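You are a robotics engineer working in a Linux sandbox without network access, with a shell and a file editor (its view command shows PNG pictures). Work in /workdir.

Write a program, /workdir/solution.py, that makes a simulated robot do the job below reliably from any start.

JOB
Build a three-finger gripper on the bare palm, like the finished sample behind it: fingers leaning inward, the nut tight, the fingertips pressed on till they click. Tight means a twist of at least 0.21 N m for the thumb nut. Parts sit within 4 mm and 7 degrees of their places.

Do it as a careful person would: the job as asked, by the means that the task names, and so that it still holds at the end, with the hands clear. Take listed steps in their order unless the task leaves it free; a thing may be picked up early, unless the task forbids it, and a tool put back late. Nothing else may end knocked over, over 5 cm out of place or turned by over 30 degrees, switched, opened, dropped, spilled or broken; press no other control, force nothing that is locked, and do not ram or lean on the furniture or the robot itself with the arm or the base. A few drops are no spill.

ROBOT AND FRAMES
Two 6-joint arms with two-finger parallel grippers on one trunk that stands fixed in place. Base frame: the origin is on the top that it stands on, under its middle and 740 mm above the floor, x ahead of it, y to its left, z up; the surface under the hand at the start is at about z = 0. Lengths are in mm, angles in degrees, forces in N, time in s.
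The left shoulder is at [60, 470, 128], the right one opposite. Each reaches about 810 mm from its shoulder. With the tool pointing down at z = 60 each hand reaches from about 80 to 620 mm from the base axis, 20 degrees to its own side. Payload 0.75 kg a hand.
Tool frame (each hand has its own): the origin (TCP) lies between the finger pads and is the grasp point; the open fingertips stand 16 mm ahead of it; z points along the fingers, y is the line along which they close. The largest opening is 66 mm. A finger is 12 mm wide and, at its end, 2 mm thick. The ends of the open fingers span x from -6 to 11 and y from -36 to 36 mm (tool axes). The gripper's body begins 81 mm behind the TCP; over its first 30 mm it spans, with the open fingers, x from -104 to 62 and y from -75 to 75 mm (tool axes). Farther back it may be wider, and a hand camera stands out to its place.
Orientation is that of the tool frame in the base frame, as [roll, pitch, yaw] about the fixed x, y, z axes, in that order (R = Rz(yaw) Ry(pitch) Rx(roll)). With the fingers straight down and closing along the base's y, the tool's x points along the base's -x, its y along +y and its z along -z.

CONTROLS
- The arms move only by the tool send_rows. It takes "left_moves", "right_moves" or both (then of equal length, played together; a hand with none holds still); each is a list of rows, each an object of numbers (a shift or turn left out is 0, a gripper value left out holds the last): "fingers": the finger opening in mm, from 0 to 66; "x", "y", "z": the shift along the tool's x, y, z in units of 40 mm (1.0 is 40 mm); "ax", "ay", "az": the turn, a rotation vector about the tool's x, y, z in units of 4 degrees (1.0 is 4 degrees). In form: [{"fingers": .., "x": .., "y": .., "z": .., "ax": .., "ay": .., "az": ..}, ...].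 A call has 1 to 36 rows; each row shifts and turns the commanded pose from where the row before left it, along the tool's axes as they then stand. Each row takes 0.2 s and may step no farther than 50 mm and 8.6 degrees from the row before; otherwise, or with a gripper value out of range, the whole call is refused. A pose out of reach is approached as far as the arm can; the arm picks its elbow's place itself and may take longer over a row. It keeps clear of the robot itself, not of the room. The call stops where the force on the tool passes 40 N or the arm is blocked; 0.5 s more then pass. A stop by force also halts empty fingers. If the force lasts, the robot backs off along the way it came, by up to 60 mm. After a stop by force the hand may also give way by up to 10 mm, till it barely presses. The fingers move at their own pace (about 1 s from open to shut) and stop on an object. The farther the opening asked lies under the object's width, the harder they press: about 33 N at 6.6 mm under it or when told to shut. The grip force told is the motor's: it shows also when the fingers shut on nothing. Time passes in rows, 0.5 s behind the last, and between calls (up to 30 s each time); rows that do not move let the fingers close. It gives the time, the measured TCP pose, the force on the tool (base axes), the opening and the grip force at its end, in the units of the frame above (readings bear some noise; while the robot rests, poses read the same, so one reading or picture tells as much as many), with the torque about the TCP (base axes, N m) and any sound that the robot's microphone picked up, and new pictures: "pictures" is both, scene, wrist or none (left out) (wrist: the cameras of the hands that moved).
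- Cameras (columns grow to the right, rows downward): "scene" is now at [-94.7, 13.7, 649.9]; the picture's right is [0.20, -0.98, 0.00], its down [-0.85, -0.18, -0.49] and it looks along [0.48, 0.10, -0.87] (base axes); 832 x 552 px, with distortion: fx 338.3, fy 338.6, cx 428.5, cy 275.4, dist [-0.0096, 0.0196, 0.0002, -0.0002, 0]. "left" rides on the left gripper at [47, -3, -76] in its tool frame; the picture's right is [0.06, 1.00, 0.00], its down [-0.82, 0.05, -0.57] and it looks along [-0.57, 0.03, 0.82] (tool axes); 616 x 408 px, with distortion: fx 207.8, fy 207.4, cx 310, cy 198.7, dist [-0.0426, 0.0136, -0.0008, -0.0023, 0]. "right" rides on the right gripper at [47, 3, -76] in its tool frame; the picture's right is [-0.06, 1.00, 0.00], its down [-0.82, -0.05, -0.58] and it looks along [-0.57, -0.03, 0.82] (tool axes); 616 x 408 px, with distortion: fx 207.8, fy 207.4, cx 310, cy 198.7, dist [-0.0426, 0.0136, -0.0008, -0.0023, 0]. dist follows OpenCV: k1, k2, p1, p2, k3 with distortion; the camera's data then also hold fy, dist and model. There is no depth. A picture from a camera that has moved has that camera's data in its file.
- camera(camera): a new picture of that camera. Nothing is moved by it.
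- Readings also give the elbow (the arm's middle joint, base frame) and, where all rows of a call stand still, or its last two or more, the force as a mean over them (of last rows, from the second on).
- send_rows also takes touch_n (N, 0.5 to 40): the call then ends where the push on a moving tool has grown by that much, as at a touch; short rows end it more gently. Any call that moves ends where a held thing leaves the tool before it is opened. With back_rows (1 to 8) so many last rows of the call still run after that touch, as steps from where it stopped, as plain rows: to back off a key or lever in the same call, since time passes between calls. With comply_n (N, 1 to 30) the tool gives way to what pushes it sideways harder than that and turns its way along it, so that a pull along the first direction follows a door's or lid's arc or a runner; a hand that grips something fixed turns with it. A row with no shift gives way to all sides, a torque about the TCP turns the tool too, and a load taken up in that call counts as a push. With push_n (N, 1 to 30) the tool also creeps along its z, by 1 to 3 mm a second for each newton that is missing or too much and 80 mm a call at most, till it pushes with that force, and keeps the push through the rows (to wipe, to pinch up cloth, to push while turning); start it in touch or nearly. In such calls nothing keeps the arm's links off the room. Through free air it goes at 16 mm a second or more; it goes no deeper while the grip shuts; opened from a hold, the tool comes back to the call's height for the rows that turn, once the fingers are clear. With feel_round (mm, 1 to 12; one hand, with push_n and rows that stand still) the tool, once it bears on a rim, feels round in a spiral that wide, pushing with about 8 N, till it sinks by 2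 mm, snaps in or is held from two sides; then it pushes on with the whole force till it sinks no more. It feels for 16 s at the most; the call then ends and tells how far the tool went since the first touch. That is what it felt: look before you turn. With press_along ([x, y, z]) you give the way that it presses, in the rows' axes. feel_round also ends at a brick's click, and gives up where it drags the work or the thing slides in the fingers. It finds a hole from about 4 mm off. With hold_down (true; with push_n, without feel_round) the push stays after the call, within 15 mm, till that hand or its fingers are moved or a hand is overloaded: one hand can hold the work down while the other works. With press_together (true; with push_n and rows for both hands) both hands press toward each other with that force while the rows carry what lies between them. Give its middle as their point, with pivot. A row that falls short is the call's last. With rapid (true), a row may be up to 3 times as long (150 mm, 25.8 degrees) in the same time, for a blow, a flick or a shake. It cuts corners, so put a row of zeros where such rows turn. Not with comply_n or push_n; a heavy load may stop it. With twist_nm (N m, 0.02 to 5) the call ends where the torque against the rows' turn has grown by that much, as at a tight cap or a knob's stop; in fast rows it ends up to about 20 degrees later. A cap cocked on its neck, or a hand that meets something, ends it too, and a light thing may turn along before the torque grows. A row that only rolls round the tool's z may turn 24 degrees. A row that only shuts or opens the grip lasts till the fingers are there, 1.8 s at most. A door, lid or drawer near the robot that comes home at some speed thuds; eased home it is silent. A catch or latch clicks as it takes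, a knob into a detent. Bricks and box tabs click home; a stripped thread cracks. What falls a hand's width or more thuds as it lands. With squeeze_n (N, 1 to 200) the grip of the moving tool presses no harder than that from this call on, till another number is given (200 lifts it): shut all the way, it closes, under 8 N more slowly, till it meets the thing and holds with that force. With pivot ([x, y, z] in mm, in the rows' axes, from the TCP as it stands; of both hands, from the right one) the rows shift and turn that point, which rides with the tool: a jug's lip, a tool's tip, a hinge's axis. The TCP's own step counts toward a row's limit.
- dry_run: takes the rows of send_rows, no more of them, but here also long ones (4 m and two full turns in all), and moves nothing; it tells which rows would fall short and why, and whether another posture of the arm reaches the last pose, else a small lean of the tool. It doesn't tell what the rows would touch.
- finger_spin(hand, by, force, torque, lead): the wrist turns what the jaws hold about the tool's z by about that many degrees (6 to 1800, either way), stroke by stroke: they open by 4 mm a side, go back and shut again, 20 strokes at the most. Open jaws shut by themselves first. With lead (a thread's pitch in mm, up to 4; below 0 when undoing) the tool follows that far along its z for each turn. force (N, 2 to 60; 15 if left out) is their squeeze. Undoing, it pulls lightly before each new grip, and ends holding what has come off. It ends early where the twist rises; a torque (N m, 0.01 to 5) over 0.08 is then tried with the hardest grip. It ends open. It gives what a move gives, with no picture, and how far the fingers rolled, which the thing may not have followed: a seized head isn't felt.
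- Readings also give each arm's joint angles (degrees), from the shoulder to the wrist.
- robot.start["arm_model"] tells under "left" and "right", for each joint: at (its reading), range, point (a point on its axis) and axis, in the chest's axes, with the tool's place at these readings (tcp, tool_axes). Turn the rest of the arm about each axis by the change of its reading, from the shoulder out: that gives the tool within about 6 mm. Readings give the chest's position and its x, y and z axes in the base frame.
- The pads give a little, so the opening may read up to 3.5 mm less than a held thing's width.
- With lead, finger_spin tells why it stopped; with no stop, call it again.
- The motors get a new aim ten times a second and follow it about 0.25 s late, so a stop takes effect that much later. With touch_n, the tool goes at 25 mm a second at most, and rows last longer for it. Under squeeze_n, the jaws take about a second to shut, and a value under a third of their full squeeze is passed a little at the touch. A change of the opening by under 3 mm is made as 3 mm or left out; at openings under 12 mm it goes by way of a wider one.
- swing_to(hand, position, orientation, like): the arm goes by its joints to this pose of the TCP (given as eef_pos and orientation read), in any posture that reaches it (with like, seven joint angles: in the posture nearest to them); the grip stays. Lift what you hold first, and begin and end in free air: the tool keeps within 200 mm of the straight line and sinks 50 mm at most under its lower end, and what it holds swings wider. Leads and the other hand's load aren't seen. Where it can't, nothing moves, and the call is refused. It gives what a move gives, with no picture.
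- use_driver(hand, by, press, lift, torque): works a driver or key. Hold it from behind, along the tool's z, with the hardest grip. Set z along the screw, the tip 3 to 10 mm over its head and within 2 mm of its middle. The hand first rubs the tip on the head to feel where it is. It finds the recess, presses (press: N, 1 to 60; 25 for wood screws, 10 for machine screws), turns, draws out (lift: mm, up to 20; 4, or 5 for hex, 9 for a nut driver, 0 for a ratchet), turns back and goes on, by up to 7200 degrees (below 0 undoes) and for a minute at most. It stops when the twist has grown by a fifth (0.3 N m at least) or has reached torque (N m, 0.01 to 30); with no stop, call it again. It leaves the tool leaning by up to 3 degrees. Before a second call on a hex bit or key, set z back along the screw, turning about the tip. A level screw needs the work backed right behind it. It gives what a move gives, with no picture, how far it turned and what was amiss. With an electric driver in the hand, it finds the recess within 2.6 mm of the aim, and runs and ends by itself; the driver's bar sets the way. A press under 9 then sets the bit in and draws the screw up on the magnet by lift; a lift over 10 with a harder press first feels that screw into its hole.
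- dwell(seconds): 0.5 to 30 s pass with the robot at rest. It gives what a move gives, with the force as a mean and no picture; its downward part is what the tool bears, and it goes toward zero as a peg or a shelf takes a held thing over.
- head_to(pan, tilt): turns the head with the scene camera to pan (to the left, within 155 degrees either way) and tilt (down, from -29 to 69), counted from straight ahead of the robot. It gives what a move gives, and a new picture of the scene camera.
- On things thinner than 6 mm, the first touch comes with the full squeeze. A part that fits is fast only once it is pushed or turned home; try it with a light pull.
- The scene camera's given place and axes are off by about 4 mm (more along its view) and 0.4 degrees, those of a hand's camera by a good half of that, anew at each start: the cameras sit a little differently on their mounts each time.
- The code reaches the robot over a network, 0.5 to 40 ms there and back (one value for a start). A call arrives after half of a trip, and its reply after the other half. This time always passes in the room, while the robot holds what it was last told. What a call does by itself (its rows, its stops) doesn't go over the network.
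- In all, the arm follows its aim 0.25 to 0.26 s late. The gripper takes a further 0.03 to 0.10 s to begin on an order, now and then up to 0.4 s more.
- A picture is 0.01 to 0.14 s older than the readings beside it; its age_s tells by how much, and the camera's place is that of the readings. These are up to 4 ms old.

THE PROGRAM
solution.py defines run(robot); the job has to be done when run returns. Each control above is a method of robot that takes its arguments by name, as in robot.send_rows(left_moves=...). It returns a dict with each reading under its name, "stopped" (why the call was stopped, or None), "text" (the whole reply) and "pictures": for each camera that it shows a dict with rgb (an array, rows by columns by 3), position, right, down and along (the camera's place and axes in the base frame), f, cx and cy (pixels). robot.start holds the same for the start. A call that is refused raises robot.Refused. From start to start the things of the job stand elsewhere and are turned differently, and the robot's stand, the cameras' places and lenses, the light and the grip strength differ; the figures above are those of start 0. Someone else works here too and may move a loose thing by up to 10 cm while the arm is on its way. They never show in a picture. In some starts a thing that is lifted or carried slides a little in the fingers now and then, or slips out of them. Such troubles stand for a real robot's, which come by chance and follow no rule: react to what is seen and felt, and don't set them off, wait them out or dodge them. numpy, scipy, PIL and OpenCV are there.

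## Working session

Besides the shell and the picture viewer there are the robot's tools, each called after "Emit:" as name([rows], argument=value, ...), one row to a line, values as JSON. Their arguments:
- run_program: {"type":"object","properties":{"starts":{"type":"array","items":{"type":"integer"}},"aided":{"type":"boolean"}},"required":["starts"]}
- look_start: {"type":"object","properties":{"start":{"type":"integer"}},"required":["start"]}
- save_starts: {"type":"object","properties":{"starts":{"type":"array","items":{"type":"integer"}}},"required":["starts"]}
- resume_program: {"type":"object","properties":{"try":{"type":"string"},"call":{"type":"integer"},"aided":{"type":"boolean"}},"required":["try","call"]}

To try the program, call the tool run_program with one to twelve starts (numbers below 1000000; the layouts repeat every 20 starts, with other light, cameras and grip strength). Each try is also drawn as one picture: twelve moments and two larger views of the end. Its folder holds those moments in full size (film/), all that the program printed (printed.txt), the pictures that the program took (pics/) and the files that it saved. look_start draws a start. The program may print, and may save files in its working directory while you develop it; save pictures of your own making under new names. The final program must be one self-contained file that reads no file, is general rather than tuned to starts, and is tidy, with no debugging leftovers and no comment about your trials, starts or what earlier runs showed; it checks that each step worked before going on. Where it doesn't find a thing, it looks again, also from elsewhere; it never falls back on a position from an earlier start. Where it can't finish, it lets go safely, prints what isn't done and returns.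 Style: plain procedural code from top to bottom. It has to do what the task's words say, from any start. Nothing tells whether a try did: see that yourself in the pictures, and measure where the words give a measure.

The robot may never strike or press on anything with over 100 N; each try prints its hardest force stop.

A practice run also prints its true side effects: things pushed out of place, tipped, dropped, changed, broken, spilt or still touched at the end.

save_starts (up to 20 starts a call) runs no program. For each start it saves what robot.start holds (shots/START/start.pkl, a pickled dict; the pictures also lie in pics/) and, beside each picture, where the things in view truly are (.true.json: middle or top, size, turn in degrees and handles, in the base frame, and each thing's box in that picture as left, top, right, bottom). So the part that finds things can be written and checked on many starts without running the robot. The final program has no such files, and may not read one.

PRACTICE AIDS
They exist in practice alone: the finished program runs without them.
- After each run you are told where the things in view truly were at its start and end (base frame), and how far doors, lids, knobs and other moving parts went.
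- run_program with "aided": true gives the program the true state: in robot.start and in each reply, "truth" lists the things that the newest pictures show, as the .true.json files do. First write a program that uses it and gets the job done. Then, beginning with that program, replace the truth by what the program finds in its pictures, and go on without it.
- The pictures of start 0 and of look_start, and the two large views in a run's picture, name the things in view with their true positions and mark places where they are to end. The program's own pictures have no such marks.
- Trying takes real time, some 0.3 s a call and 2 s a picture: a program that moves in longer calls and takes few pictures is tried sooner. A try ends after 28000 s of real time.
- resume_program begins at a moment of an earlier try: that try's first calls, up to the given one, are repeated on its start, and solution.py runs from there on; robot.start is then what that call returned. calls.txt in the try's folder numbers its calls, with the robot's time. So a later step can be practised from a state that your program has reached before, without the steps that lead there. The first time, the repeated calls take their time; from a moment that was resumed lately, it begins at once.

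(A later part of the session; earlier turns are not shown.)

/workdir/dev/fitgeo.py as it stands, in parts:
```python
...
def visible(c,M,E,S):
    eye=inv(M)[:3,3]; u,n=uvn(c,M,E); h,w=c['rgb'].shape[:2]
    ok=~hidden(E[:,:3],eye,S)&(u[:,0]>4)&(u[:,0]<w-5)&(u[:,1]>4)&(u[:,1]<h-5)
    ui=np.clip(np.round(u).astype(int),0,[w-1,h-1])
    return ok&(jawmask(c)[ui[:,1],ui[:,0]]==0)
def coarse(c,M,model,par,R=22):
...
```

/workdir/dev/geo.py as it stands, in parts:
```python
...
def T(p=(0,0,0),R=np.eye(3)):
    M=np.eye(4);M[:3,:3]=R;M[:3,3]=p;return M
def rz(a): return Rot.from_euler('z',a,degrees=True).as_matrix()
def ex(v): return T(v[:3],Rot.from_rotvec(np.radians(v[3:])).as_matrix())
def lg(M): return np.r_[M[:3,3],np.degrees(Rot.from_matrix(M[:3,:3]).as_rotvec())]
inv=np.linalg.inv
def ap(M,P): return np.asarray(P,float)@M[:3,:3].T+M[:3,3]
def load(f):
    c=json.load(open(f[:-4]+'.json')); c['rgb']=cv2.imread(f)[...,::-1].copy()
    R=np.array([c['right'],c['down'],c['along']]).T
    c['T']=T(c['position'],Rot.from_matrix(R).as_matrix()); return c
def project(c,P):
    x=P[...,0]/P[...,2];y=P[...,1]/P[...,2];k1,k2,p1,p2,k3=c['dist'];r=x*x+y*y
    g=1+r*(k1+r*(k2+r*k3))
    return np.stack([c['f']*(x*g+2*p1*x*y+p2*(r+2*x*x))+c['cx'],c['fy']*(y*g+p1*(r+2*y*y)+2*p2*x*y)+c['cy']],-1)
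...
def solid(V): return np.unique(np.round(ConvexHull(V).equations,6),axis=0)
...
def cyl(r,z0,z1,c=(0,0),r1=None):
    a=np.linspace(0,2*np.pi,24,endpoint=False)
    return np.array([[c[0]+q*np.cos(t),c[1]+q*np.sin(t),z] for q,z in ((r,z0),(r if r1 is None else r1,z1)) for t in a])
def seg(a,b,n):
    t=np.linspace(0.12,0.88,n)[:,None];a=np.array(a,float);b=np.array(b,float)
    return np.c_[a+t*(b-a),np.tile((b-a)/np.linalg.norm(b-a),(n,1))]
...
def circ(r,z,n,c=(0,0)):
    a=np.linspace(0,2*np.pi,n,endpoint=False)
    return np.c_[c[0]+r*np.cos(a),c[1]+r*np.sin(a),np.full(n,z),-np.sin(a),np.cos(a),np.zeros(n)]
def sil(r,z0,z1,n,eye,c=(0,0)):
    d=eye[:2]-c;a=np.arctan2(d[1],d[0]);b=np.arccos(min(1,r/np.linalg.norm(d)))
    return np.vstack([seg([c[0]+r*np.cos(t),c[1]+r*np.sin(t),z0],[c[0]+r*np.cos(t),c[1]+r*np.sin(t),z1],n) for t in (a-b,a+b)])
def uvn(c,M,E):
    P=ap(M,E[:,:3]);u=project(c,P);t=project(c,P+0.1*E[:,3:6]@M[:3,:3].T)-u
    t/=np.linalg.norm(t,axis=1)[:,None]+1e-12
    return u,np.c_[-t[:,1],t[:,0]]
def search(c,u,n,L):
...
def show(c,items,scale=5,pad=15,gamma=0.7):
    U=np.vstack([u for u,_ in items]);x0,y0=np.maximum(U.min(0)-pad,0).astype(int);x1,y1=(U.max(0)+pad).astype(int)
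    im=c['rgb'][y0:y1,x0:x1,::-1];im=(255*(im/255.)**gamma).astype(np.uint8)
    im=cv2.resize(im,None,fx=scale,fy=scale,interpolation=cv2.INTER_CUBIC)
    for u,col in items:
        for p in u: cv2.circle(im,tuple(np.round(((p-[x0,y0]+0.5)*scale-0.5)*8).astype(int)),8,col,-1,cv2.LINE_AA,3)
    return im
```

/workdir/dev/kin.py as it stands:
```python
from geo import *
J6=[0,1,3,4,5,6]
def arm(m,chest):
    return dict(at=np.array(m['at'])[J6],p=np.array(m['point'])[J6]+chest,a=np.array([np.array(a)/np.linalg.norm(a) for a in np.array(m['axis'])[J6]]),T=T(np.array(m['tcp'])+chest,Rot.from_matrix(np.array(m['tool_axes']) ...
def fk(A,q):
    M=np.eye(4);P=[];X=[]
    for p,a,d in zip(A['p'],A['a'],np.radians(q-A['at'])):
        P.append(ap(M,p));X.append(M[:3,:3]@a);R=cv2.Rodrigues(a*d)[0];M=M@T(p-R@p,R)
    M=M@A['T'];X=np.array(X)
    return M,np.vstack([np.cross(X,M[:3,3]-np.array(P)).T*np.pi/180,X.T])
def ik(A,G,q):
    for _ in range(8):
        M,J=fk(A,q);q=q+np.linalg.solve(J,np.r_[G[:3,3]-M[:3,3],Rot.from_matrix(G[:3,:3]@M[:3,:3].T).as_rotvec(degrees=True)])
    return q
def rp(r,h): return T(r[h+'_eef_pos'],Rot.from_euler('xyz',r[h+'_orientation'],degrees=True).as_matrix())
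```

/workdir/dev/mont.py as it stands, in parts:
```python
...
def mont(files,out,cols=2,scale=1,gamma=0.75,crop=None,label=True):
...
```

View /tmp/a.png

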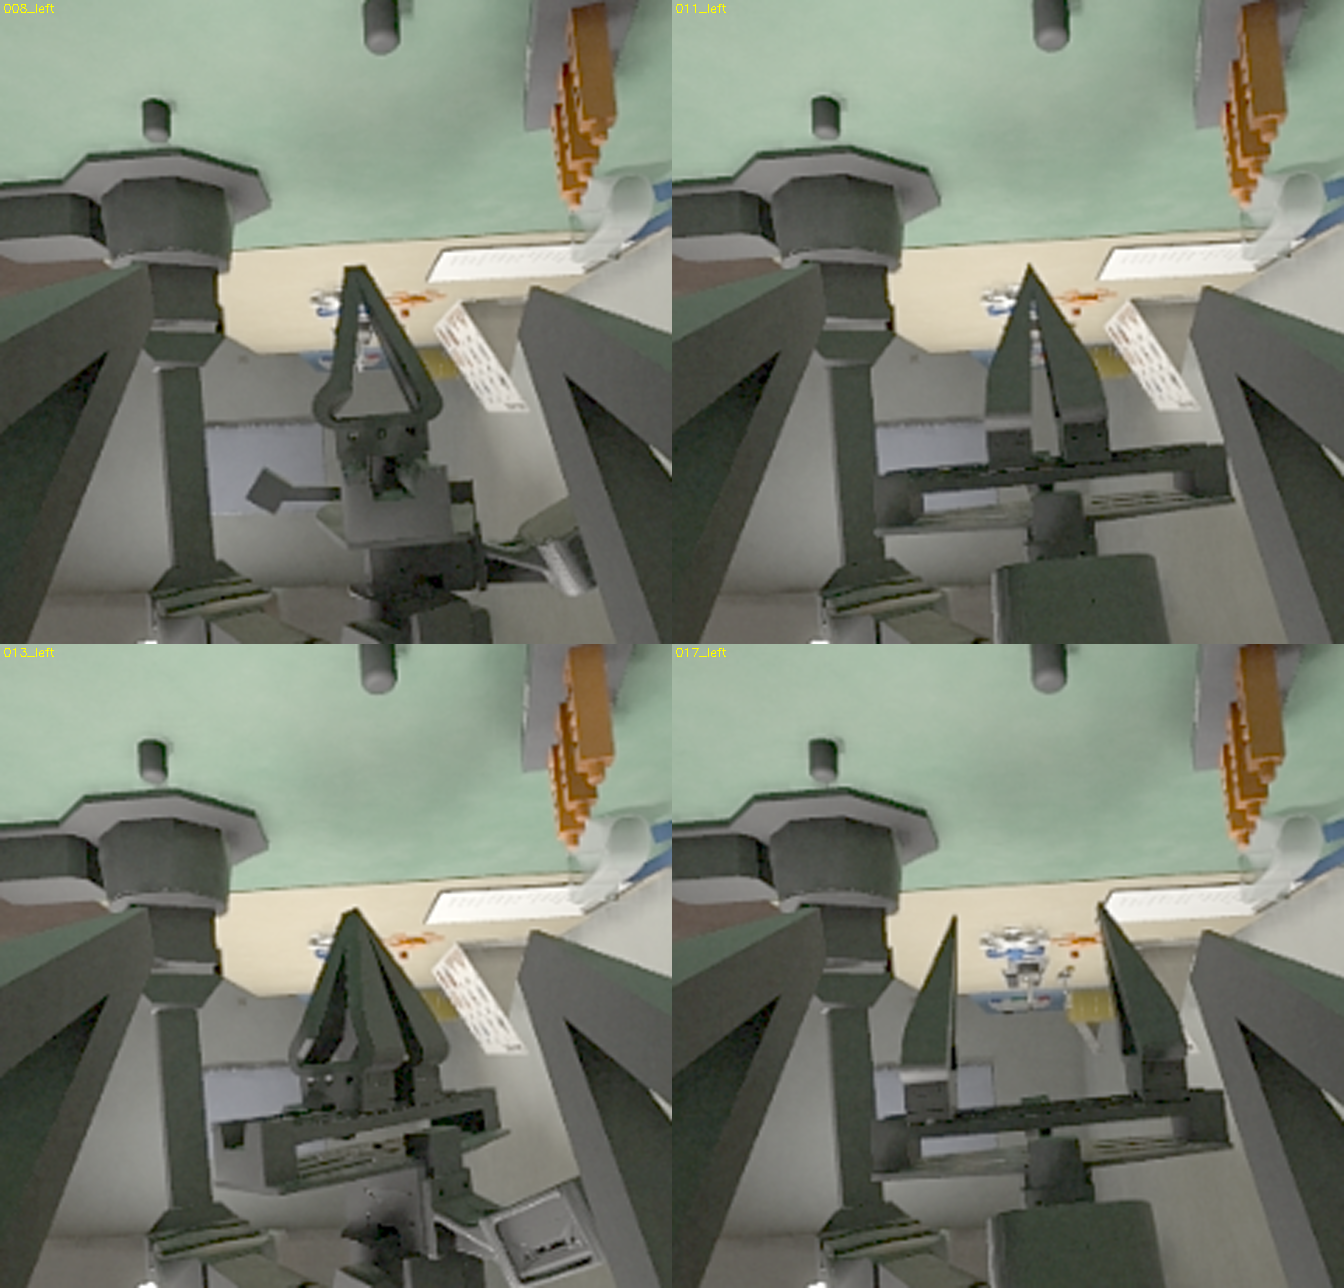

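```bash
cd /workdir/dev && export OMP_NUM_THREADS=1 OPENBLAS_NUM_THREADS=1 && cat > g_jaw.py <<'EOF'
from geo import *
from kin import rp
import pickle,mont
np.set_printoptions(suppress=True,precision=2,linewidth=200)
def mount(h):
    Ms=[]
    for s in range(20):
        d=pickle.load(open(f'../shots/{s}/start.pkl','rb'));c=load(f'../shots/{s}/pics/000_{h}.png');Ms.append(inv(rp(d,h))@c['T'])
    return T(np.mean([M[:3,3] for M in Ms],0),Rot.from_matrix([M[:3,:3] for M in Ms]).mean().as_matrix())
C={h:mount(h) for h in ('left','right')}
for h in C: print(h,C[h].round(4).tolist())
items=[]
for s in range(20):
    for h in C: items.append((load(f'../shots/{s}/pics/000_{h}.png'),h,66,(s,h)))
for i,w in zip((26,28,30,32,35),(66,45,30,22,12)): items.append((load(f'../runs/005_start6/pics/{i:03d}_right.png'),'right',w,(6,'right')))
for i,w in zip((43,45,48,50,52),(66,45,30,22,12)): items.append((load(f'../runs/005_start6/pics/{i:03d}_left.png'),'left',w,(6,'left')))
keys=sorted({k for *_,k in items})
def edges(x,w):
    a=np.array([x[0],x[1],16]);b=np.array([x[2],x[1],16]);c=np.array([x[3],x[4],-36]);d=np.array([x[5],x[6],16]);e=np.array([x[7],x[8],-14])
    E=np.vstack([seg(a,b,5),seg(b,c,22),seg(d,e,14)]);E[:,1]+=w/2
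    return np.vstack([E,E*[1,-1,1,1,-1,1]])
x=np.array([6,0,-6,-25,4,6,2,17,16.]);off={k:np.zeros(6) for k in keys}
for it,L in enumerate((9,7,5,3,2,2)):
    obs=[]
    for c,h,w,k in items:
        E=edges(x,w);u,n=uvn(c,inv(C[h]@ex(off[k])),E);o,g=search(c,u,n,L);ok=g>12;obs.append((ok,(u+o[:,None]*n)[ok],n[ok]))
    def res(z):
        out=[]
        for (c,h,w,k),(ok,u,n) in zip(items,obs):
            E=edges(z[:9],w)[ok];out.append(((project(c,ap(inv(C[h]@ex(z[9+6*keys.index(k):][:6])),E[:,:3]))-u)*n).sum(1))
        out.append(0.3*(z[9:].reshape(-1,6)/[1.5,1.5,2.5,.2,.2,.2]).ravel());out.append((z[:9]-x)*0.01)
        return np.concatenate(out)
    S=[]
    for (c,h,w,k),(ok,u,n) in zip(items,obs):
        a=np.zeros((len(u),9+6*len(keys)));a[:,:9]=1;a[:,9+6*keys.index(k):][:,:6]=1;S.append(a)
    I=np.eye(9+6*len(keys));S=np.vstack(S+[I[9:],I[:9]])
    z=np.r_[x,np.concatenate([off[k] for k in keys])]
    for _ in range(4):
        from scipy.optimize._numdiff import approx_derivative
        r=res(z);J=approx_derivative(res,z,method='2-point',abs_step=1e-4,sparsity=S).toarray()
        W=1/(1+(r/max(.3,L/5))**2);W[-len(z):]=1
        z=z-np.linalg.solve(J.T@(J*W[:,None]),J.T@(W*r))
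    x=z[:9];off={k:z[9+6*i:][:6] for i,k in enumerate(keys)};print(x,np.median(abs(r)))
O=np.array(list(off.values()));print(O.mean(0),O.std(0));print(off[(0,'left')],off[(0,'right')],off[(6,'right')])
pickle.dump((C,off),open('mounts.pkl','wb'))
ims=[]
for i in (0,1,42,49):
    c,h,w,k=items[i];ims.append(show(c,[(uvn(c,inv(C[h]@ex(off[k])),edges(x,w))[0],(0,0,255))],2,20,0.5))
mont.mont(ims,'/tmp/a.png',2,1,1)
EOF
time python3 g_jaw.py
```

```text
left [[0.0599, -0.8168, -0.5738, 46.9719], [0.9982, 0.049, 0.0344, -2.8631], [-0.0, -0.5748, 0.8183, -74.8721], [0.0, 0.0, 0.0, 1.0]]
right [[-0.0601, -0.8167, -0.574, 47.0213], [0.9982, -0.0492, -0.0344, 2.8727], [-0.0002, -0.575, 0.8181, -76.1061], [0.0, 0.0, 0.0, 1.0]]
[-80.17   0.06  -2.58 -22.13   5.56   7.92   2.76  13.46  21.7 ] 0.21469599568162245
[-218.09    0.09   -2.11  -20.62    5.21    8.32    1.67   14.79   12.11] 0.08078547889807619
[-207.67   -0.03   -1.75  -20.64    5.26    8.3     2.02   14.44   14.52] 0.07166342742113757
[-224.41   -0.     -1.88  -20.72    5.26    8.21    2.34   14.29   15.11] 0.06849000786969373
[-224.5    -0.02   -1.74  -20.62    5.25    8.24    2.31   14.31   15.08] 0.06899135345658897
[-223.34    0.01   -1.85  -20.68    5.24    8.23    2.34   14.29   15.16] 0.06696817151935566
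[ 0.03  0.02 -0.11 -0.   -0.    0.04] [1.36 1.84 2.86 0.11 0.21 0.19]
[-0.64  1.44  0.9   0.01  0.28 -0.19] [ 2.39 -2.39  1.16  0.04  0.03  0.09] [ 1.77 -1.59 -0.27  0.09 -0.3  -0.02]
real	0m9.515s
user	0m7.885s
sys	0m0.595s
```

View /tmp/a.png

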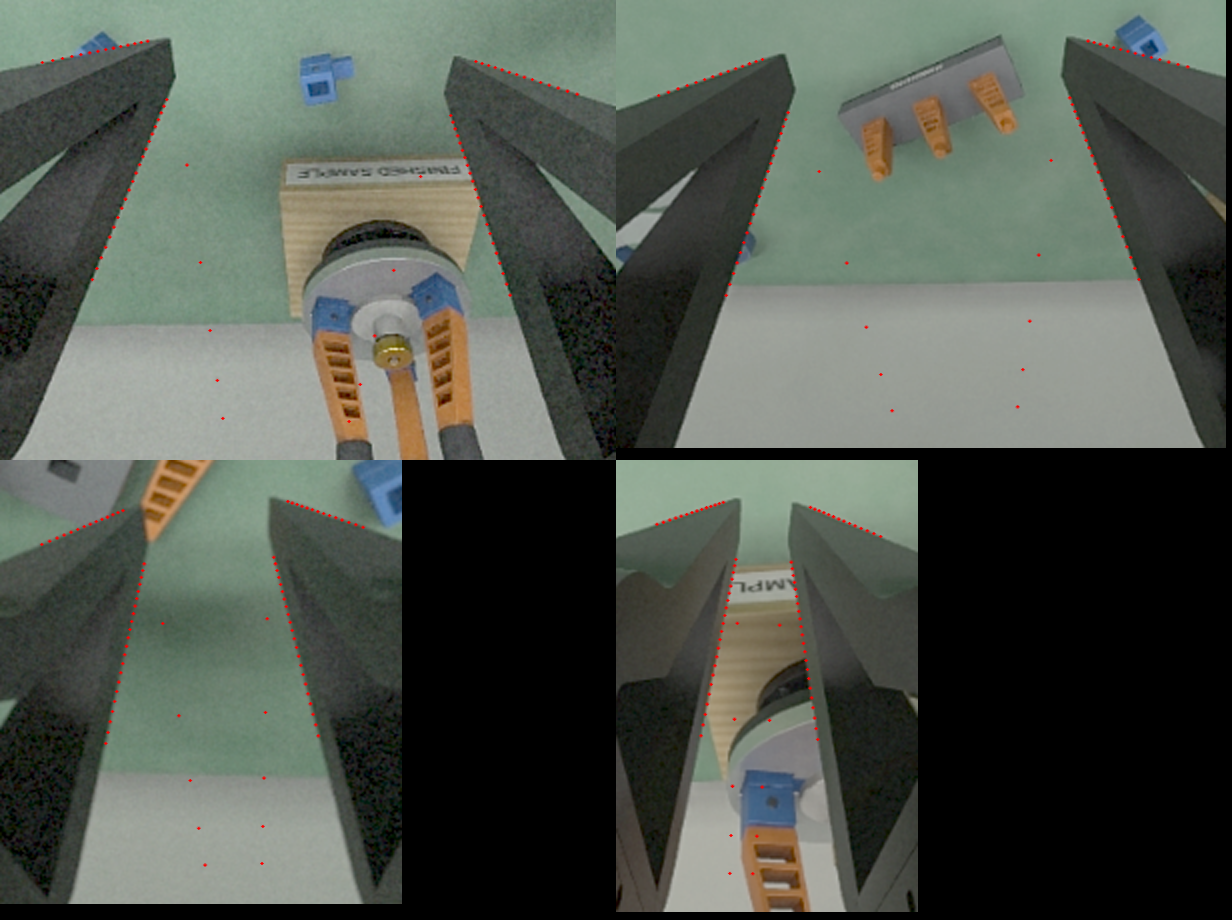

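```bash
cd /workdir/dev && export OMP_NUM_THREADS=1 OPENBLAS_NUM_THREADS=1 && sed -i 's/    return T(np.mean(\[M\[:3,3\] for M in Ms\],0)/    print(np.array([M[:3,3] for M in Ms]).T.round(1))\n    return T(np.median([M[:3,3] for M in Ms],0)/; s/a=np.array(\[x\[0\],x\[1\],16\])/a=np.array([x[5],x[0],16])/; s/x=np.array(\[6,0,-6,-25,4,6,2,17,16.\])/x=np.array([0,0,-1.8,-20.7,5.2,8.2,2.3,14.3,15.])/' g_jaw.py && python3 g_jaw.py | tail -12
```

```text
 [  2.3   2.1   2.6   3.1   3.6   2.8   3.5   2.2   3.8   3.6   3.5   3.9   3.6   1.8   3.1   2.    1.7   2.1   3.8   2.3]
 [-76.1 -75.9 -76.3 -76.2 -76.2 -76.2 -76.1 -76.3 -76.1 -76.1 -76.2 -76.1 -76.  -76.3 -76.1 -75.9 -76.3 -76.1 -75.9 -75.9]]
left [[0.0599, -0.8168, -0.5738, 46.9119], [0.9982, 0.049, 0.0344, -2.9653], [-0.0, -0.5748, 0.8183, -74.871], [0.0, 0.0, 0.0, 1.0]]
right [[-0.0601, -0.8167, -0.574, 47.0579], [0.9982, -0.0492, -0.0344, 2.9261], [-0.0002, -0.575, 0.8181, -76.1122], [0.0, 0.0, 0.0, 1.0]]
[ -0.16  -0.01  -1.8  -20.72   5.21   7.75   3.58  13.9   15.72] 0.10237478124909744
[  0.01  -0.04  -1.62 -20.46   5.15   8.03   2.46  14.16  14.79] 0.07878430957869104
[  0.01  -0.05  -1.6  -20.43   5.16   8.16   2.12  14.21  14.88] 0.07674421777235102
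[ -0.    -0.04  -1.59 -20.39   5.17   8.2    2.12  14.24  14.93] 0.07128530640963789
[ -0.    -0.04  -1.59 -20.37   5.17   8.2    2.16  14.25  14.96] 0.07008584726013029
[ -0.    -0.04  -1.58 -20.36   5.16   8.21   2.14  14.25  14.98] 0.0707332612700219
[-0.08  0.01 -0.1  -0.01  0.02  0.  ] [1.29 1.49 2.17 0.12 0.2  0.14]
[-0.46  1.56  0.47 -0.01  0.23 -0.19] [ 2.35 -2.17  0.75  0.02  0.02  0.09] [ 1.69 -1.28 -0.73  0.11 -0.29 -0.02]
```

```bash
cd /workdir/dev && export OMP_NUM_THREADS=1 OPENBLAS_NUM_THREADS=1 && python3 - <<'EOF'
from geo import *
from kin import rp
import pickle
np.set_printoptions(suppress=True,precision=2,linewidth=200)
for h in ('left','right'):
    Ms=[]
    for s in range(20):
        d=pickle.load(open(f'../shots/{s}/start.pkl','rb'));c=load(f'../shots/{s}/pics/000_{h}.png');Ms.append(inv(rp(d,h))@c['T'])
    print(np.array([lg(M) for M in Ms]).T.round(1)[:3]); print(np.array([lg(inv(Ms[0])@M) for M in Ms]).T.round(1)[3:])
L=pickle.load(open('../runs/006_start3/log.pkl','rb'))
for h in ('left','right'):
  X=[]
  for a,b in zip(L,L[1:]):
    if b['tag']=='shot' and b['h']==h and a.get('h')==h:
        p=b['r']['pictures'][h]; M=T(p['position'],Rot.from_matrix(np.c_[p['right'],p['down'],p['along']]).as_matrix())
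        X.append(inv(rp(a['r'],h))@M)
  print(np.array([M[:3,3] for M in X]).T.round(1)[:,:20]); print(np.array([lg(inv(X[0])@M) for M in X]).T.round(1)[3:,:20])
print(b['r'].keys())
EOF
```

```text
[[ 47.2  47.2  46.9  46.8  46.5  47.3  46.6  47.4  46.3  46.8  46.6  46.2  46.9  47.3  46.7  47.4  47.6  47.4  46.6  47.4]
 [ -3.6  -3.3  -3.2  -2.4  -3.1  -2.1  -2.6  -3.2  -2.1  -2.5  -2.3  -2.9  -2.3  -3.6  -3.1  -3.3  -2.7  -3.3  -3.1  -2.6]
 [-74.7 -74.9 -74.9 -74.8 -74.7 -74.8 -74.7 -75.  -74.8 -74.7 -75.2 -74.8 -75.  -74.7 -74.9 -74.9 -74.6 -75.  -75.2 -74.9]]
[[ 0.   0.  -0.   0.   0.1  0.   0.1 -0.   0.1  0.  -0.   0.  -0.   0.1 -0.1 -0.1 -0.1 -0.1 -0.   0.1]
 [ 0.  -0.1 -0.1 -0.   0.   0.  -0.   0.1 -0.   0.  -0.  -0.1 -0.  -0.1 -0.   0.  -0.1 -0.  -0.1 -0.1]
 [ 0.   0.1  0.1  0.  -0.1  0.1  0.1 -0.  -0.   0.   0.1  0.1  0.1  0.1  0.1  0.1 -0.  -0.   0.1  0.2]]
[[ 46.3  46.1  46.1  47.7  46.2  48.2  47.7  47.7  47.3  47.3  47.7  46.7  47.8  46.3  46.2  46.4  47.4  46.8  46.8  47.7]
 [  2.3   2.1   2.6   3.1   3.6   2.8   3.5   2.2   3.8   3.6   3.5   3.9   3.6   1.8   3.1   2.    1.7   2.1   3.8   2.3]
 [-76.1 -75.9 -76.3 -76.2 -76.2 -76.2 -76.1 -76.3 -76.1 -76.1 -76.2 -76.1 -76.  -76.3 -76.1 -75.9 -76.3 -76.1 -75.9 -75.9]]
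[[ 0.   0.2  0.1  0.1  0.2  0.1  0.2  0.1  0.1  0.1 -0.   0.1  0.   0.1 -0.  -0.  -0.1  0.   0.1  0.1]
 [-0.  -0.1 -0.1  0.   0.   0.  -0.1 -0.  -0.  -0.  -0.  -0.1 -0.1 -0.  -0.   0.  -0.1  0.  -0.  -0. ]
 [-0.  -0.   0.1 -0.  -0.1 -0.  -0.  -0.1  0.  -0.   0.1  0.1  0.1  0.1  0.1  0.2 -0.1 -0.1 -0.   0.1]]
[[ 47.7  47.1  46.9  46.9  47.4  47.   47.3  47.8  47.7  47.8  46.8  47.6  47.5  47.6  47.5  46.5  48.   47.5  47.5  47.2]
 [ -2.5  -2.8  -3.3  -3.2  -3.6  -3.3  -3.1  -2.8  -3.5  -2.6  -3.4  -2.3  -3.3  -2.9  -2.7  -3.   -2.6  -3.   -3.5  -3.4]
 [-75.7 -74.9 -74.9 -74.2 -73.9 -74.9 -74.8 -75.1 -75.1 -74.8 -74.9 -75.  -74.8 -75.1 -74.7 -75.  -75.1 -74.9 -74.9 -75. ]]
[[ 0.   0.   0.  -0.  -0.1  0.1  0.   0.1 -0.   0.1  0.   0.1 -0.   0.   0.1 -0.1  0.   0.   0.1 -0. ]
 [ 0.  -0.  -0.  -0.1 -0.2  0.1 -0.1  0.1 -0.   0.  -0.  -0.1 -0.  -0.   0.  -0.  -0.1 -0.1  0.  -0.1]
 [ 0.   0.1  0.1 -0.  -0.1  0.1  0.  -0.  -0.  -0.  -0.  -0.  -0.  -0.1 -0.1  0.  -0.  -0.1 -0.  -0. ]]
[[ 46.5  47.1  46.2  47.   45.8  46.3  46.7  45.9  46.6  46.8  45.9  47.9  47.6  47.2  48.   47.9  46.9  47.   47.1  47. ]
 [  3.8   3.6   3.1   3.6   2.9   3.2   3.7   2.4   3.3   3.6   3.6   2.3   3.5   3.7   3.    2.4   3.6   3.5   3.7   3.9]
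 [-75.9 -76.1 -76.2 -76.3 -76.3 -76.1 -76.2 -75.7 -76.4 -76.  -76.2 -76.3 -76.5 -76.3 -76.4 -76.2 -76.1 -76.2 -75.9 -76.3]]
[[-0.  -0.  -0.1 -0.1 -0.1 -0.1 -0.  -0.1 -0.1 -0.1 -0.1 -0.1 -0.1  0.  -0.1 -0.1 -0.  -0.1 -0.  -0.1]
 [ 0.   0.1  0.1  0.1  0.1  0.   0.1  0.1  0.1  0.1  0.1  0.1  0.1  0.1  0.   0.   0.1  0.1  0.1  0.1]
 [ 0.  -0.  -0.   0.  -0.  -0.   0.  -0.1  0.   0.1 -0.1 -0.   0.   0.   0.  -0.  -0.1  0.  -0.  -0.1]]
dict_keys(['stopped', 'text', 'clock', 'left_eef_pos', 'left_orientation', 'left_contact_force', 'left_moment', 'left_opening', 'left_grasp_force', 'left_joint angles', 'left_elbow', 'left hand out of reach, approached as far as the arm can', 'right_eef_pos', 'right_orientation', 'right_contact_force', 'right_moment', 'right_opening', 'right_grasp_force', 'right_joint angles', 'right_elbow', "left joints allow a turn about the tool's z of", 'chest position', 'chest axes', 'head pan, tilt', 'truth', 'pictures'])
```

```bash
cd /workdir/dev && export OMP_NUM_THREADS=1 OPENBLAS_NUM_THREADS=1 && cat > cal1.py <<'EOF'
from fitgeo import *
from kin import *
import pickle
np.set_printoptions(suppress=True,precision=2,linewidth=200)
def palm_edges():
    z=58.5;E=[circ(69,z,90)]
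    p=dict(x0=19.2,x1=35.3,x2=61.7,w0=8.04,w1=13.09)
    for a in (90,210,330):
        V=np.array([[p['x0'],-p['w0'],z],[p['x1'],-p['w0'],z],[p['x1'],-p['w1'],z],[p['x2'],-p['w1'],z],[p['x2'],p['w1'],z],[p['x1'],p['w1'],z],[p['x1'],p['w0'],z],[p['x0'],p['w0'],z]])@rz(a).T
        E+=[seg(V[i],V[(i+1)%8],n) for i,n in enumerate((5,1,8,8,8,1,5,5))]
    return np.vstack(E)
PE=palm_edges();PS=[solid(cyl(69,36,58.5)),solid(cyl(4,58,96))]
model=lambda par,eye:(np.vstack([PE,sil(4,58.5,76,5,eye),circ(69,47,40)]),PS)
def fit(c,M,Ls=(10,7,5,3,2,1.5,1.5)):
    for L in Ls:
        E,S=model(0,inv(M)[:3,3]);E=E[visible(c,M,E,S)];u,n=uvn(c,M,E);o,g=search(c,u,n,L);k=g>8;E,q,n=E[k],(u+o[:,None]*n)[k],n[k]
        for _ in range(3):
            f=lambda v:((project(c,ap(M@ex(v),E[:,:3]))-q)*n).sum(1);r=f(np.zeros(6));J=np.array([f(v)-r for v in np.eye(6)*.01]).T*100
            W=1/(1+(r/max(.3,L/5))**2);M=M@ex(-np.linalg.solve(J.T@(J*W[:,None])+np.eye(6)*.01,J.T@(W*r)))
    return M,np.mean(abs(r)<.5),len(r),J.T@(J*W[:,None])
if __name__=='__main__':
  out={}
  for s in (4,14,3):
    L=pickle.load(open(f'../runs/006_start{s}/log.pkl','rb'));st=L[0]['r']
    for h in ('right','left'):
        rows=[]
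        for a,b in zip(L,L[1:]):
            if b['tag']=='shot' and a['tag'] in('big','small') and b['h']==h:
                t=[t for t in b['r']['truth'] if t['name']=='gripper palm']
                if not t: continue
                Pm=T(t[0]['centre'][:2]+[0],rz(t[0]['yaw']));t0=[t for t in st['truth'] if t['name']=='gripper palm'][0]
                if t0['centre']!=t[0]['centre']: continue
                c=b['r']['pictures'][h];c['side']=h;c['T']=T(c['position'],Rot.from_matrix(np.c_[c['right'],c['down'],c['along']]).as_matrix())
                try: M,q,n,H=fit(c,coarse(c,inv(c['T'])@Pm,model,0,24))
                except Exception as e: continue
                if q>.7 and n>90: rows.append(dict(M=M,H=H,Pm=Pm,cam=c['T'],r={k:v for k,v in a['r'].items() if k.startswith(h+'_')},cmd=a['cmd'],tag=a['tag']))
        out[s,h]=(arm(st['arm_model'][h],np.array(st['chest position'])),rows);print(s,h,len(rows))
  pickle.dump(out,open('cal1.pkl','wb'))
EOF
time python3 cal1.py
cat > cal2.py <<'EOF'
from kin import *
import pickle
np.set_printoptions(suppress=True,precision=2,linewidth=200)
out=pickle.load(open('cal1.pkl','rb'));C,off=pickle.load(open('mounts.pkl','rb'))
for (s,h),(A,rows) in out.items():
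    for r in rows:
        r['tcp']=rp(r['r'],h);r['q']=ik(A,r['tcp'],np.array(r['r'][h+'_joint angles'])[J6]);r['D']=ik(A,T(*r['cmd']),r['q'])-r['q']
        M,J=fk(A,r['q']);r['g']=J[2]*180/np.pi/400
        r['gw']=fk(dict(A,T=A['T']@T([-30,0,-120])),r['q'])[1][2]*180/np.pi/100
    E=np.array([lg(inv(r['cam'])@r['Pm']@inv(r['M'])) for r in rows]);print('==',s,h,'raw mean',E.mean(0),'sd',E.std(0))
    for name,use,src in (('off',(1,0,0),'tcp'),('off',(1,0,0),'cam'),('off+flex',(1,1,0),'tcp'),('off+flex',(1,1,0),'cam'),('+play',(1,1,1),'cam')):
        def err(x):
            o=[]
            for r in rows:
                q=r['q'] if src=='tcp' else r.setdefault('qc',ik(A,r['cam']@inv(C[h]),r['q']))
                dq=x[:6]+use[1]*x[6:12]*np.r_[r['g'][:3],r['gw'][3:]]+use[2]*x[12:18]*np.tanh(r['D']/0.15)
                cam=fk(A,q+dq)[0]@C[h]@ex(off[s,h])@ex(x[18:24]);P=r['Pm']@ex(np.r_[x[24:27],0,0,x[27]])
                o.append(lg(inv(cam@r['M']@T([0,0,58]))@P@T([0,0,58])))
            return np.array(o)
        sol=least_squares(lambda x:np.r_[(err(x)/[.4,.4,.4,.25,.25,.2]).ravel(),x/np.r_[[3]*6,[1]*6,[.5]*6,.7,.7,.7,.2,.2,.2,.3,.3,.5,.3]],np.zeros(28),loss='soft_l1',max_nfev=8)
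        e=err(sol.x);sm=np.array([r['tag']=='small' for r in rows])
        print(name,src,'sd big',e[~sm].std(0),'small',e[sm].std(0) if sm.any() else '')
        if name=='+play': print('   off',sol.x[:6],'flex',sol.x[6:12],'play',sol.x[12:18],'mount',sol.x[18:24])
EOF
time python3 cal2.py
```

```text
4 right 27
4 left 24
14 right 27
14 left 6
3 right 16
3 left 26
== 4 right raw mean [ 0.74 -0.47  1.34 -0.26 -0.07  0.74] sd [0.85 0.64 0.47 0.18 0.26 0.14]
off tcp sd big [0.19 0.31 0.28 0.1  0.21 0.07] small [0.11 0.14 0.12 0.07 0.07 0.03]
off cam sd big [0.24 0.2  0.36 0.09 0.21 0.06] small [0.13 0.12 0.22 0.07 0.08 0.05]
off+flex tcp sd big [0.23 0.39 0.25 0.1  0.2  0.11] small [0.1  0.14 0.12 0.07 0.07 0.04]
off+flex cam sd big [0.17 0.19 0.26 0.09 0.21 0.07] small [0.13 0.12 0.26 0.07 0.09 0.05]
+play cam sd big [0.18 0.19 0.26 0.08 0.2  0.07] small [0.1  0.12 0.25 0.07 0.08 0.05]
   off [ 0.06 -0.44  1.1   0.12 -0.54  0.48] flex [ 0.   -0.08  0.83 -0.13 -0.54 -0.03] play [ 0.    0.   -0.01 -0.03 -0.01 -0.04] mount [-0.19  0.68 -1.13 -0.02  0.12  0.1 ]
== 4 left raw mean [-4.35  3.02 -5.98 -0.28  1.53 -2.18] sd [1.13 1.34 0.78 0.18 0.23 0.31]
off tcp sd big [0.31 0.49 0.61 0.2  0.18 0.39] small [0.24 0.14 0.29 0.04 0.05 0.1 ]
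off cam sd big [0.5  0.67 0.84 0.22 0.22 0.39] small [0.3  0.24 0.25 0.06 0.06 0.09]
off+flex tcp sd big [0.38 0.67 0.61 0.19 0.2  0.4 ] small [0.26 0.16 0.29 0.04 0.05 0.1 ]
off+flex cam sd big [0.37 0.63 0.57 0.2  0.21 0.39] small [0.29 0.22 0.24 0.06 0.05 0.09]
+play cam sd big [0.45 0.58 0.93 0.22 0.22 0.39] small [0.29 0.23 0.25 0.06 0.05 0.09]
   off [-0.26 -0.19 -0.05  0.26  0.23  0.46] flex [-0.    0.18  0.03 -0.02 -0.09  0.  ] play [-0.26 -0.18  0.05 -0.26  0.01  0.46] mount [-0.    0.01 -0.09  0.16 -0.   -0.55]
== 14 right raw mean [-1.33  0.79 -1.55  0.62 -1.53  2.43] sd [2.68 2.47 2.68 0.67 0.56 0.51]
off tcp sd big [0.46 0.54 0.56 0.15 0.23 0.25] small [0.44 0.62 0.42 0.22 0.21 0.14]
off cam sd big [0.57 0.65 0.6  0.18 0.26 0.27] small [0.54 0.79 0.46 0.24 0.23 0.15]
off+flex tcp sd big [0.66 0.5  0.57 0.23 0.29 0.24] small [0.44 0.63 0.43 0.22 0.21 0.15]
off+flex cam sd big [0.99 0.83 0.58 0.25 0.36 0.24] small [0.53 0.83 0.47 0.23 0.22 0.16]
+play cam sd big [0.89 0.78 0.58 0.25 0.32 0.23] small [0.44 0.77 0.4  0.21 0.25 0.15]
   off [-0.66 -0.21  0.31  0.1   0.7   0.69] flex [-0.    0.27 -0.24  0.03 -0.15  0.  ] play [-0.   -0.05 -0.09  0.07 -0.15 -0.02] mount [ 0.05  0.02 -0.08  0.23 -0.17  0.65]
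== 14 left raw mean [-2.27  0.44 -0.41  1.61 -0.44 -3.05] sd [1.1  2.57 2.19 1.12 0.4  1.27]
off tcp sd big [1.24 0.6  1.98 0.19 0.55 0.18] small 
off cam sd big [1.34 0.86 1.96 0.16 0.52 0.22] small 
off+flex tcp sd big [1.1  0.46 1.82 0.16 0.5  0.2 ] small 
off+flex cam sd big [1.52 1.36 2.48 0.27 0.59 0.45] small 
+play cam sd big [1.08 1.11 1.72 0.33 0.4  0.25] small 
   off [-0.02 -0.12 -0.07 -1.71  0.32  0.91] flex [-0.   -0.05 -0.16 -0.25 -0.09  0.01] play [ 0.44 -0.21  0.15  0.23 -0.06 -0.17] mount [-0.09  0.08 -0.07  0.35 -0.28 -1.07]
== 3 right raw mean [-1.89 -0.99 -1.11  0.51 -0.25  0.93] sd [3.32 3.99 3.57 0.97 1.06 0.76]
off tcp sd big [0.45 0.4  0.49 0.18 0.28 0.13] small [0. 0. 0. 0. 0. 0.]
off cam sd big [0.57 0.49 0.52 0.17 0.29 0.14] small [0. 0. 0. 0. 0. 0.]
off+flex tcp sd big [0.27 0.24 0.27 0.2  0.27 0.11] small [0. 0. 0. 0. 0. 0.]
off+flex cam sd big [0.5  0.39 0.38 0.23 0.32 0.13] small [0. 0. 0. 0. 0. 0.]
+play cam sd big [0.61 0.54 0.54 0.24 0.29 0.16] small [0. 0. 0. 0. 0. 0.]
   off [-0.55 -0.3   0.34  0.15  0.8   0.08] flex [ 0.    0.34 -0.27  0.02 -0.11 -0.  ] play [ 0.02 -0.04 -0.12 -0.   -0.11 -0.04] mount [-0.01  0.03 -0.09  0.11  0.04  0.12]
== 3 left raw mean [ 4.93  4.19 -2.49  2.89 -1.87  4.24] sd [2.19 2.67 2.74 1.5  1.35 2.17]
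off tcp sd big [1.81 1.54 3.8  0.55 0.59 0.21] small [0.15 0.2  0.19 0.1  0.09 0.05]
off cam sd big [1.63 1.31 3.69 0.49 0.54 0.17] small [0.17 0.27 0.25 0.1  0.11 0.06]
off+flex tcp sd big [1.85 1.54 3.84 0.56 0.6  0.23] small [0.16 0.21 0.19 0.1  0.09 0.05]
off+flex cam sd big [1.65 1.42 3.71 0.52 0.55 0.27] small [0.17 0.27 0.26 0.11 0.12 0.06]
+play cam sd big [1.91 1.58 3.68 0.6  0.65 0.6 ] small [0.22 0.26 1.95 0.12 0.12 0.08]
   off [ 0.51  0.17 -0.3  -1.8  -0.28 -1.09] flex [-0.   -0.17  0.22 -0.33  0.15 -0.03] play [ 0.02  0.22 -0.13 -0.01 -0.46 -0.81] mount [-0.02  0.04  0.08  0.79 -0.46  0.97]/workdir/dev/fitgeo.py:28: RuntimeWarning: Mean of empty slice.
  _,dx,dy=max(best); m=u.mean(0)
numpy/_core/_methods.py:136: RuntimeWarning: invalid value encountered in divide
  ret = um.true_divide(
/workdir/dev/fitgeo.py:15: RuntimeWarning: invalid value encountered in cast
  ui=np.clip(np.round(u).astype(int),0,[w-1,h-1])

real	0m28.573s
user	0m27.292s
sys	0m0.741s

real	4m28.910s
user	4m26.089s
sys	0m0.076s
```

```bash
cd /workdir/dev && export OMP_NUM_THREADS=1 OPENBLAS_NUM_THREADS=1 && cat > cal2.py <<'EOF'
from kin import *
import pickle
np.set_printoptions(suppress=True,precision=2,linewidth=200)
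out=pickle.load(open('cal1.pkl','rb'));C,off=pickle.load(open('mounts.pkl','rb'))
for (s,h),(A,rows) in out.items():
    if len(rows)<10: continue
    for r in rows:
        r['tcp']=rp(r['r'],h);r['q']=ik(A,r['tcp'],np.array(r['r'][h+'_joint angles'])[J6]);r['D']=ik(A,T(*r['cmd']),r['q'])-r['q']
        M,J=fk(A,r['q']);r['g']=J[2]*180/np.pi/400
        r['gw']=fk(dict(A,T=A['T']@T([-30,0,-120])),r['q'])[1][2]*180/np.pi/100
    print('==',s,h)
    for name,use in (('off',(1,0,0,0)),('off+flex',(1,1,0,0)),('+play',(1,1,1,0)),('+scale',(1,1,0,1)),('all',(1,1,1,1))):
        qm=np.mean([r['q'] for r in rows],0)
        def err(x):
            o=[]
            for r in rows:
                q=r['q']
                dq=x[:6]+use[1]*x[6:12]*np.r_[r['g'][:3],r['gw'][3:]]+use[2]*x[12:18]*np.tanh(r['D']/0.15)+use[3]*(x[28:34]*np.sin(np.radians(q))+x[34:40]*np.cos(np.radians(q)))
                cam=fk(A,q+dq)[0]@C[h]@ex(off[s,h])@ex(x[18:24]);P=r['Pm']@ex(np.r_[x[24:27],0,0,x[27]])
                o.append(lg(inv(cam@r['M']@T([0,0,58]))@P@T([0,0,58])))
            return np.array(o)
        sg=np.r_[[3]*6,[1]*6,[.5]*6,.7,.7,.7,.2,.2,.2,.3,.3,.5,.3,[1]*12];x=np.zeros(40);S=np.array([.3,.3,.3,.2,.2,.15])
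        e0=err(x);J=np.array([((err(v)-e0)/S).ravel() for v in np.eye(40)*.05]).T/.05
        for it in range(8):
            e=err(x);r=(e/S).ravel();W=np.repeat(1/(1+((e/S)**2).mean(1)/4),6) if it>2 else np.ones(len(r))
            x=x-np.linalg.solve(J.T@(J*W[:,None])+np.diag(sg**-2.),J.T@(W*r)+x/sg**2)
        e=err(x);sm=np.array([r['tag']=='small' for r in rows]);md=lambda a:1.48*np.median(abs(a),0)
        print(name,'big',md(e[~sm]),'small',e[sm].std(0) if sm.any() else '')
        if name in('off','all'): print('   off',x[:6],'flex',x[6:12],'play',x[12:18],'mount',x[18:24],'\n   sc',x[28:])
EOF
time python3 cal2.py
```

```text
== 4 right
off big [0.15 0.39 0.37 0.15 0.22 0.06] small [0.11 0.14 0.12 0.07 0.07 0.03]
   off [ 0.   -0.26  0.42  0.15 -0.53  0.37] flex [0. 0. 0. 0. 0. 0.] play [0. 0. 0. 0. 0. 0.] mount [-0.26  0.53 -0.8   0.14  0.15  0.13] 
   sc [0. 0. 0. 0. 0. 0. 0. 0. 0. 0. 0. 0.]
off+flex big [0.17 0.33 0.31 0.11 0.18 0.06] small [0.11 0.14 0.14 0.07 0.07 0.03]
+play big [0.15 0.36 0.35 0.09 0.18 0.05] small [0.07 0.14 0.14 0.08 0.07 0.03]
+scale big [0.09 0.12 0.12 0.13 0.2  0.07] small [0.12 0.14 0.13 0.07 0.07 0.04]
all big [0.09 0.13 0.13 0.12 0.18 0.06] small [0.08 0.12 0.11 0.07 0.07 0.04]
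   off [ 0.14 -0.33  0.05  0.69  0.27  0.35] flex [ 0.   -0.41  0.42  0.21  0.08  0.01] play [-0.01  0.    0.   -0.02 -0.01 -0.  ] mount [-0.34  0.05 -0.39  0.13  0.14  0.13] 
   sc [-0.01  0.28  0.28 -0.12 -0.37 -0.04 -0.51 -0.38 -0.47 -0.51 -0.13  0.01]
== 4 left
off big [0.3  0.42 0.59 0.21 0.14 0.59] small [0.24 0.14 0.29 0.04 0.05 0.1 ]
   off [-0.31 -0.4   0.11  0.36 -0.03  1.89] flex [0. 0. 0. 0. 0. 0.] play [0. 0. 0. 0. 0. 0.] mount [ 1.08  0.78 -1.44  0.08 -0.2  -0.24] 
   sc [0. 0. 0. 0. 0. 0. 0. 0. 0. 0. 0. 0.]
off+flex big [0.32 0.42 0.25 0.25 0.12 0.55] small [0.23 0.14 0.3  0.04 0.05 0.1 ]
+play big [0.19 0.49 0.3  0.23 0.15 0.51] small [0.22 0.15 0.31 0.04 0.05 0.1 ]
+scale big [0.24 0.15 0.38 0.26 0.08 0.39] small [0.21 0.12 0.24 0.04 0.05 0.1 ]
all big [0.25 0.25 0.27 0.24 0.07 0.38] small [0.21 0.14 0.25 0.04 0.05 0.1 ]
   off [-0.34 -0.12 -0.05 -0.83  0.27  2.42] flex [ 0.   -0.   -0.04 -0.28  0.87 -0.46] play [-0.01 -0.   -0.    0.02  0.07  0.07] mount [ 1.08  0.46 -1.34  0.06  0.01 -0.09] 
   sc [ 0.26  1.07  0.01  0.45  0.01  0.22 -0.28 -0.44 -0.38  1.33  0.49 -0.29]
== 14 right
off big [0.57 0.65 0.66 0.17 0.21 0.33] small [0.43 0.63 0.43 0.23 0.21 0.14]
   off [-0.71 -0.36  0.48  0.19  0.81  2.36] flex [0. 0. 0. 0. 0. 0.] play [0. 0. 0. 0. 0. 0.] mount [ 0.02  0.66 -0.95  0.12  0.05  0.05] 
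   sc [0. 0. 0. 0. 0. 0. 0. 0. 0. 0. 0. 0.]
off+flex big [0.5  0.41 0.63 0.16 0.18 0.31] small [0.42 0.62 0.43 0.23 0.22 0.14]
+play big [0.45 0.41 0.54 0.13 0.16 0.15] small [0.39 0.59 0.4  0.21 0.23 0.16]
+scale big [0.28 0.38 0.44 0.12 0.18 0.25] small [0.43 0.64 0.42 0.22 0.22 0.14]
all big [0.34 0.45 0.42 0.1  0.14 0.15] small [0.41 0.6  0.4  0.21 0.23 0.15]
   off [-0.62 -0.35 -0.23 -0.24  1.94  2.49] flex [ 0.   -0.05  0.2   0.65  0.02  0.04] play [-0.01 -0.03 -0.04 -0.19 -0.04 -0.16] mount [-0.17 -0.02 -1.13  0.11  0.04  0.05] 
   sc [-0.14  0.34  0.19 -0.49 -0.57 -0.13  0.13  0.22 -0.43  0.6   0.01 -0.11]
== 3 right
off big [0.19 0.22 0.24 0.19 0.26 0.1 ] small [0. 0. 0. 0. 0. 0.]
   off [-0.95  0.02 -0.4   1.06  1.71 -0.08] flex [0. 0. 0. 0. 0. 0.] play [0. 0. 0. 0. 0. 0.] mount [ 0.02  0.21 -0.88 -0.04  0.09  0.06] 
   sc [0. 0. 0. 0. 0. 0. 0. 0. 0. 0. 0. 0.]
off+flex big [0.16 0.19 0.23 0.17 0.25 0.12] small [0. 0. 0. 0. 0. 0.]
+play big [0.18 0.14 0.18 0.16 0.23 0.12] small [0. 0. 0. 0. 0. 0.]
+scale big [0.18 0.22 0.15 0.16 0.23 0.09] small [0. 0. 0. 0. 0. 0.]
all big [0.16 0.19 0.13 0.14 0.21 0.07] small [0. 0. 0. 0. 0. 0.]
   off [-0.93  0.12 -0.5   1.13  2.01  0.09] flex [ 0.    0.05 -0.05  0.18 -0.12  0.04] play [ 0.   -0.   -0.01  0.   -0.04  0.02] mount [ 0.01 -0.07 -0.66 -0.05  0.06  0.05] 
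   sc [-0.07  0.21 -0.1  -0.34 -0.11 -0.08  0.09 -0.02 -0.33 -0.06 -0.18 -0.1 ]
== 3 left
off big [0.81 0.38 0.99 0.34 0.19 0.14] small [0.13 0.2  0.18 0.09 0.09 0.05]
   off [ 1.33  0.54 -0.88 -4.25  0.35 -2.39] flex [0. 0. 0. 0. 0. 0.] play [0. 0. 0. 0. 0. 0.] mount [ 0.51  0.06 -0.09  0.01 -0.17 -0.15] 
   sc [0. 0. 0. 0. 0. 0. 0. 0. 0. 0. 0. 0.]
off+flex big [0.81 0.29 0.7  0.32 0.12 0.16] small [0.14 0.2  0.13 0.09 0.09 0.05]
+play big [0.51 0.39 0.78 0.28 0.16 0.14] small [0.12 0.2  0.12 0.09 0.1  0.05]
+scale big [0.38 0.25 0.49 0.34 0.16 0.06] small [0.09 0.2  0.19 0.09 0.1  0.05]
all big [0.39 0.27 0.38 0.3  0.17 0.06] small [0.08 0.21 0.17 0.1  0.1  0.05]
   off [ 1.2   0.65 -0.72 -4.18  0.94 -2.5 ] flex [ 0.    0.15 -0.03 -0.18 -0.39  0.12] play [ 0.03 -0.01 -0.06  0.03 -0.06 -0.01] mount [ 0.46 -0.02  0.05 -0.11 -0.14 -0.12] 
   sc [ 0.21  0.71  0.03 -0.09 -0.4  -0.26 -0.11 -0.23 -1.   -0.12 -0.62 -0.02]
real	0m11.651s
user	0m11.458s
sys	0m0.096s
```

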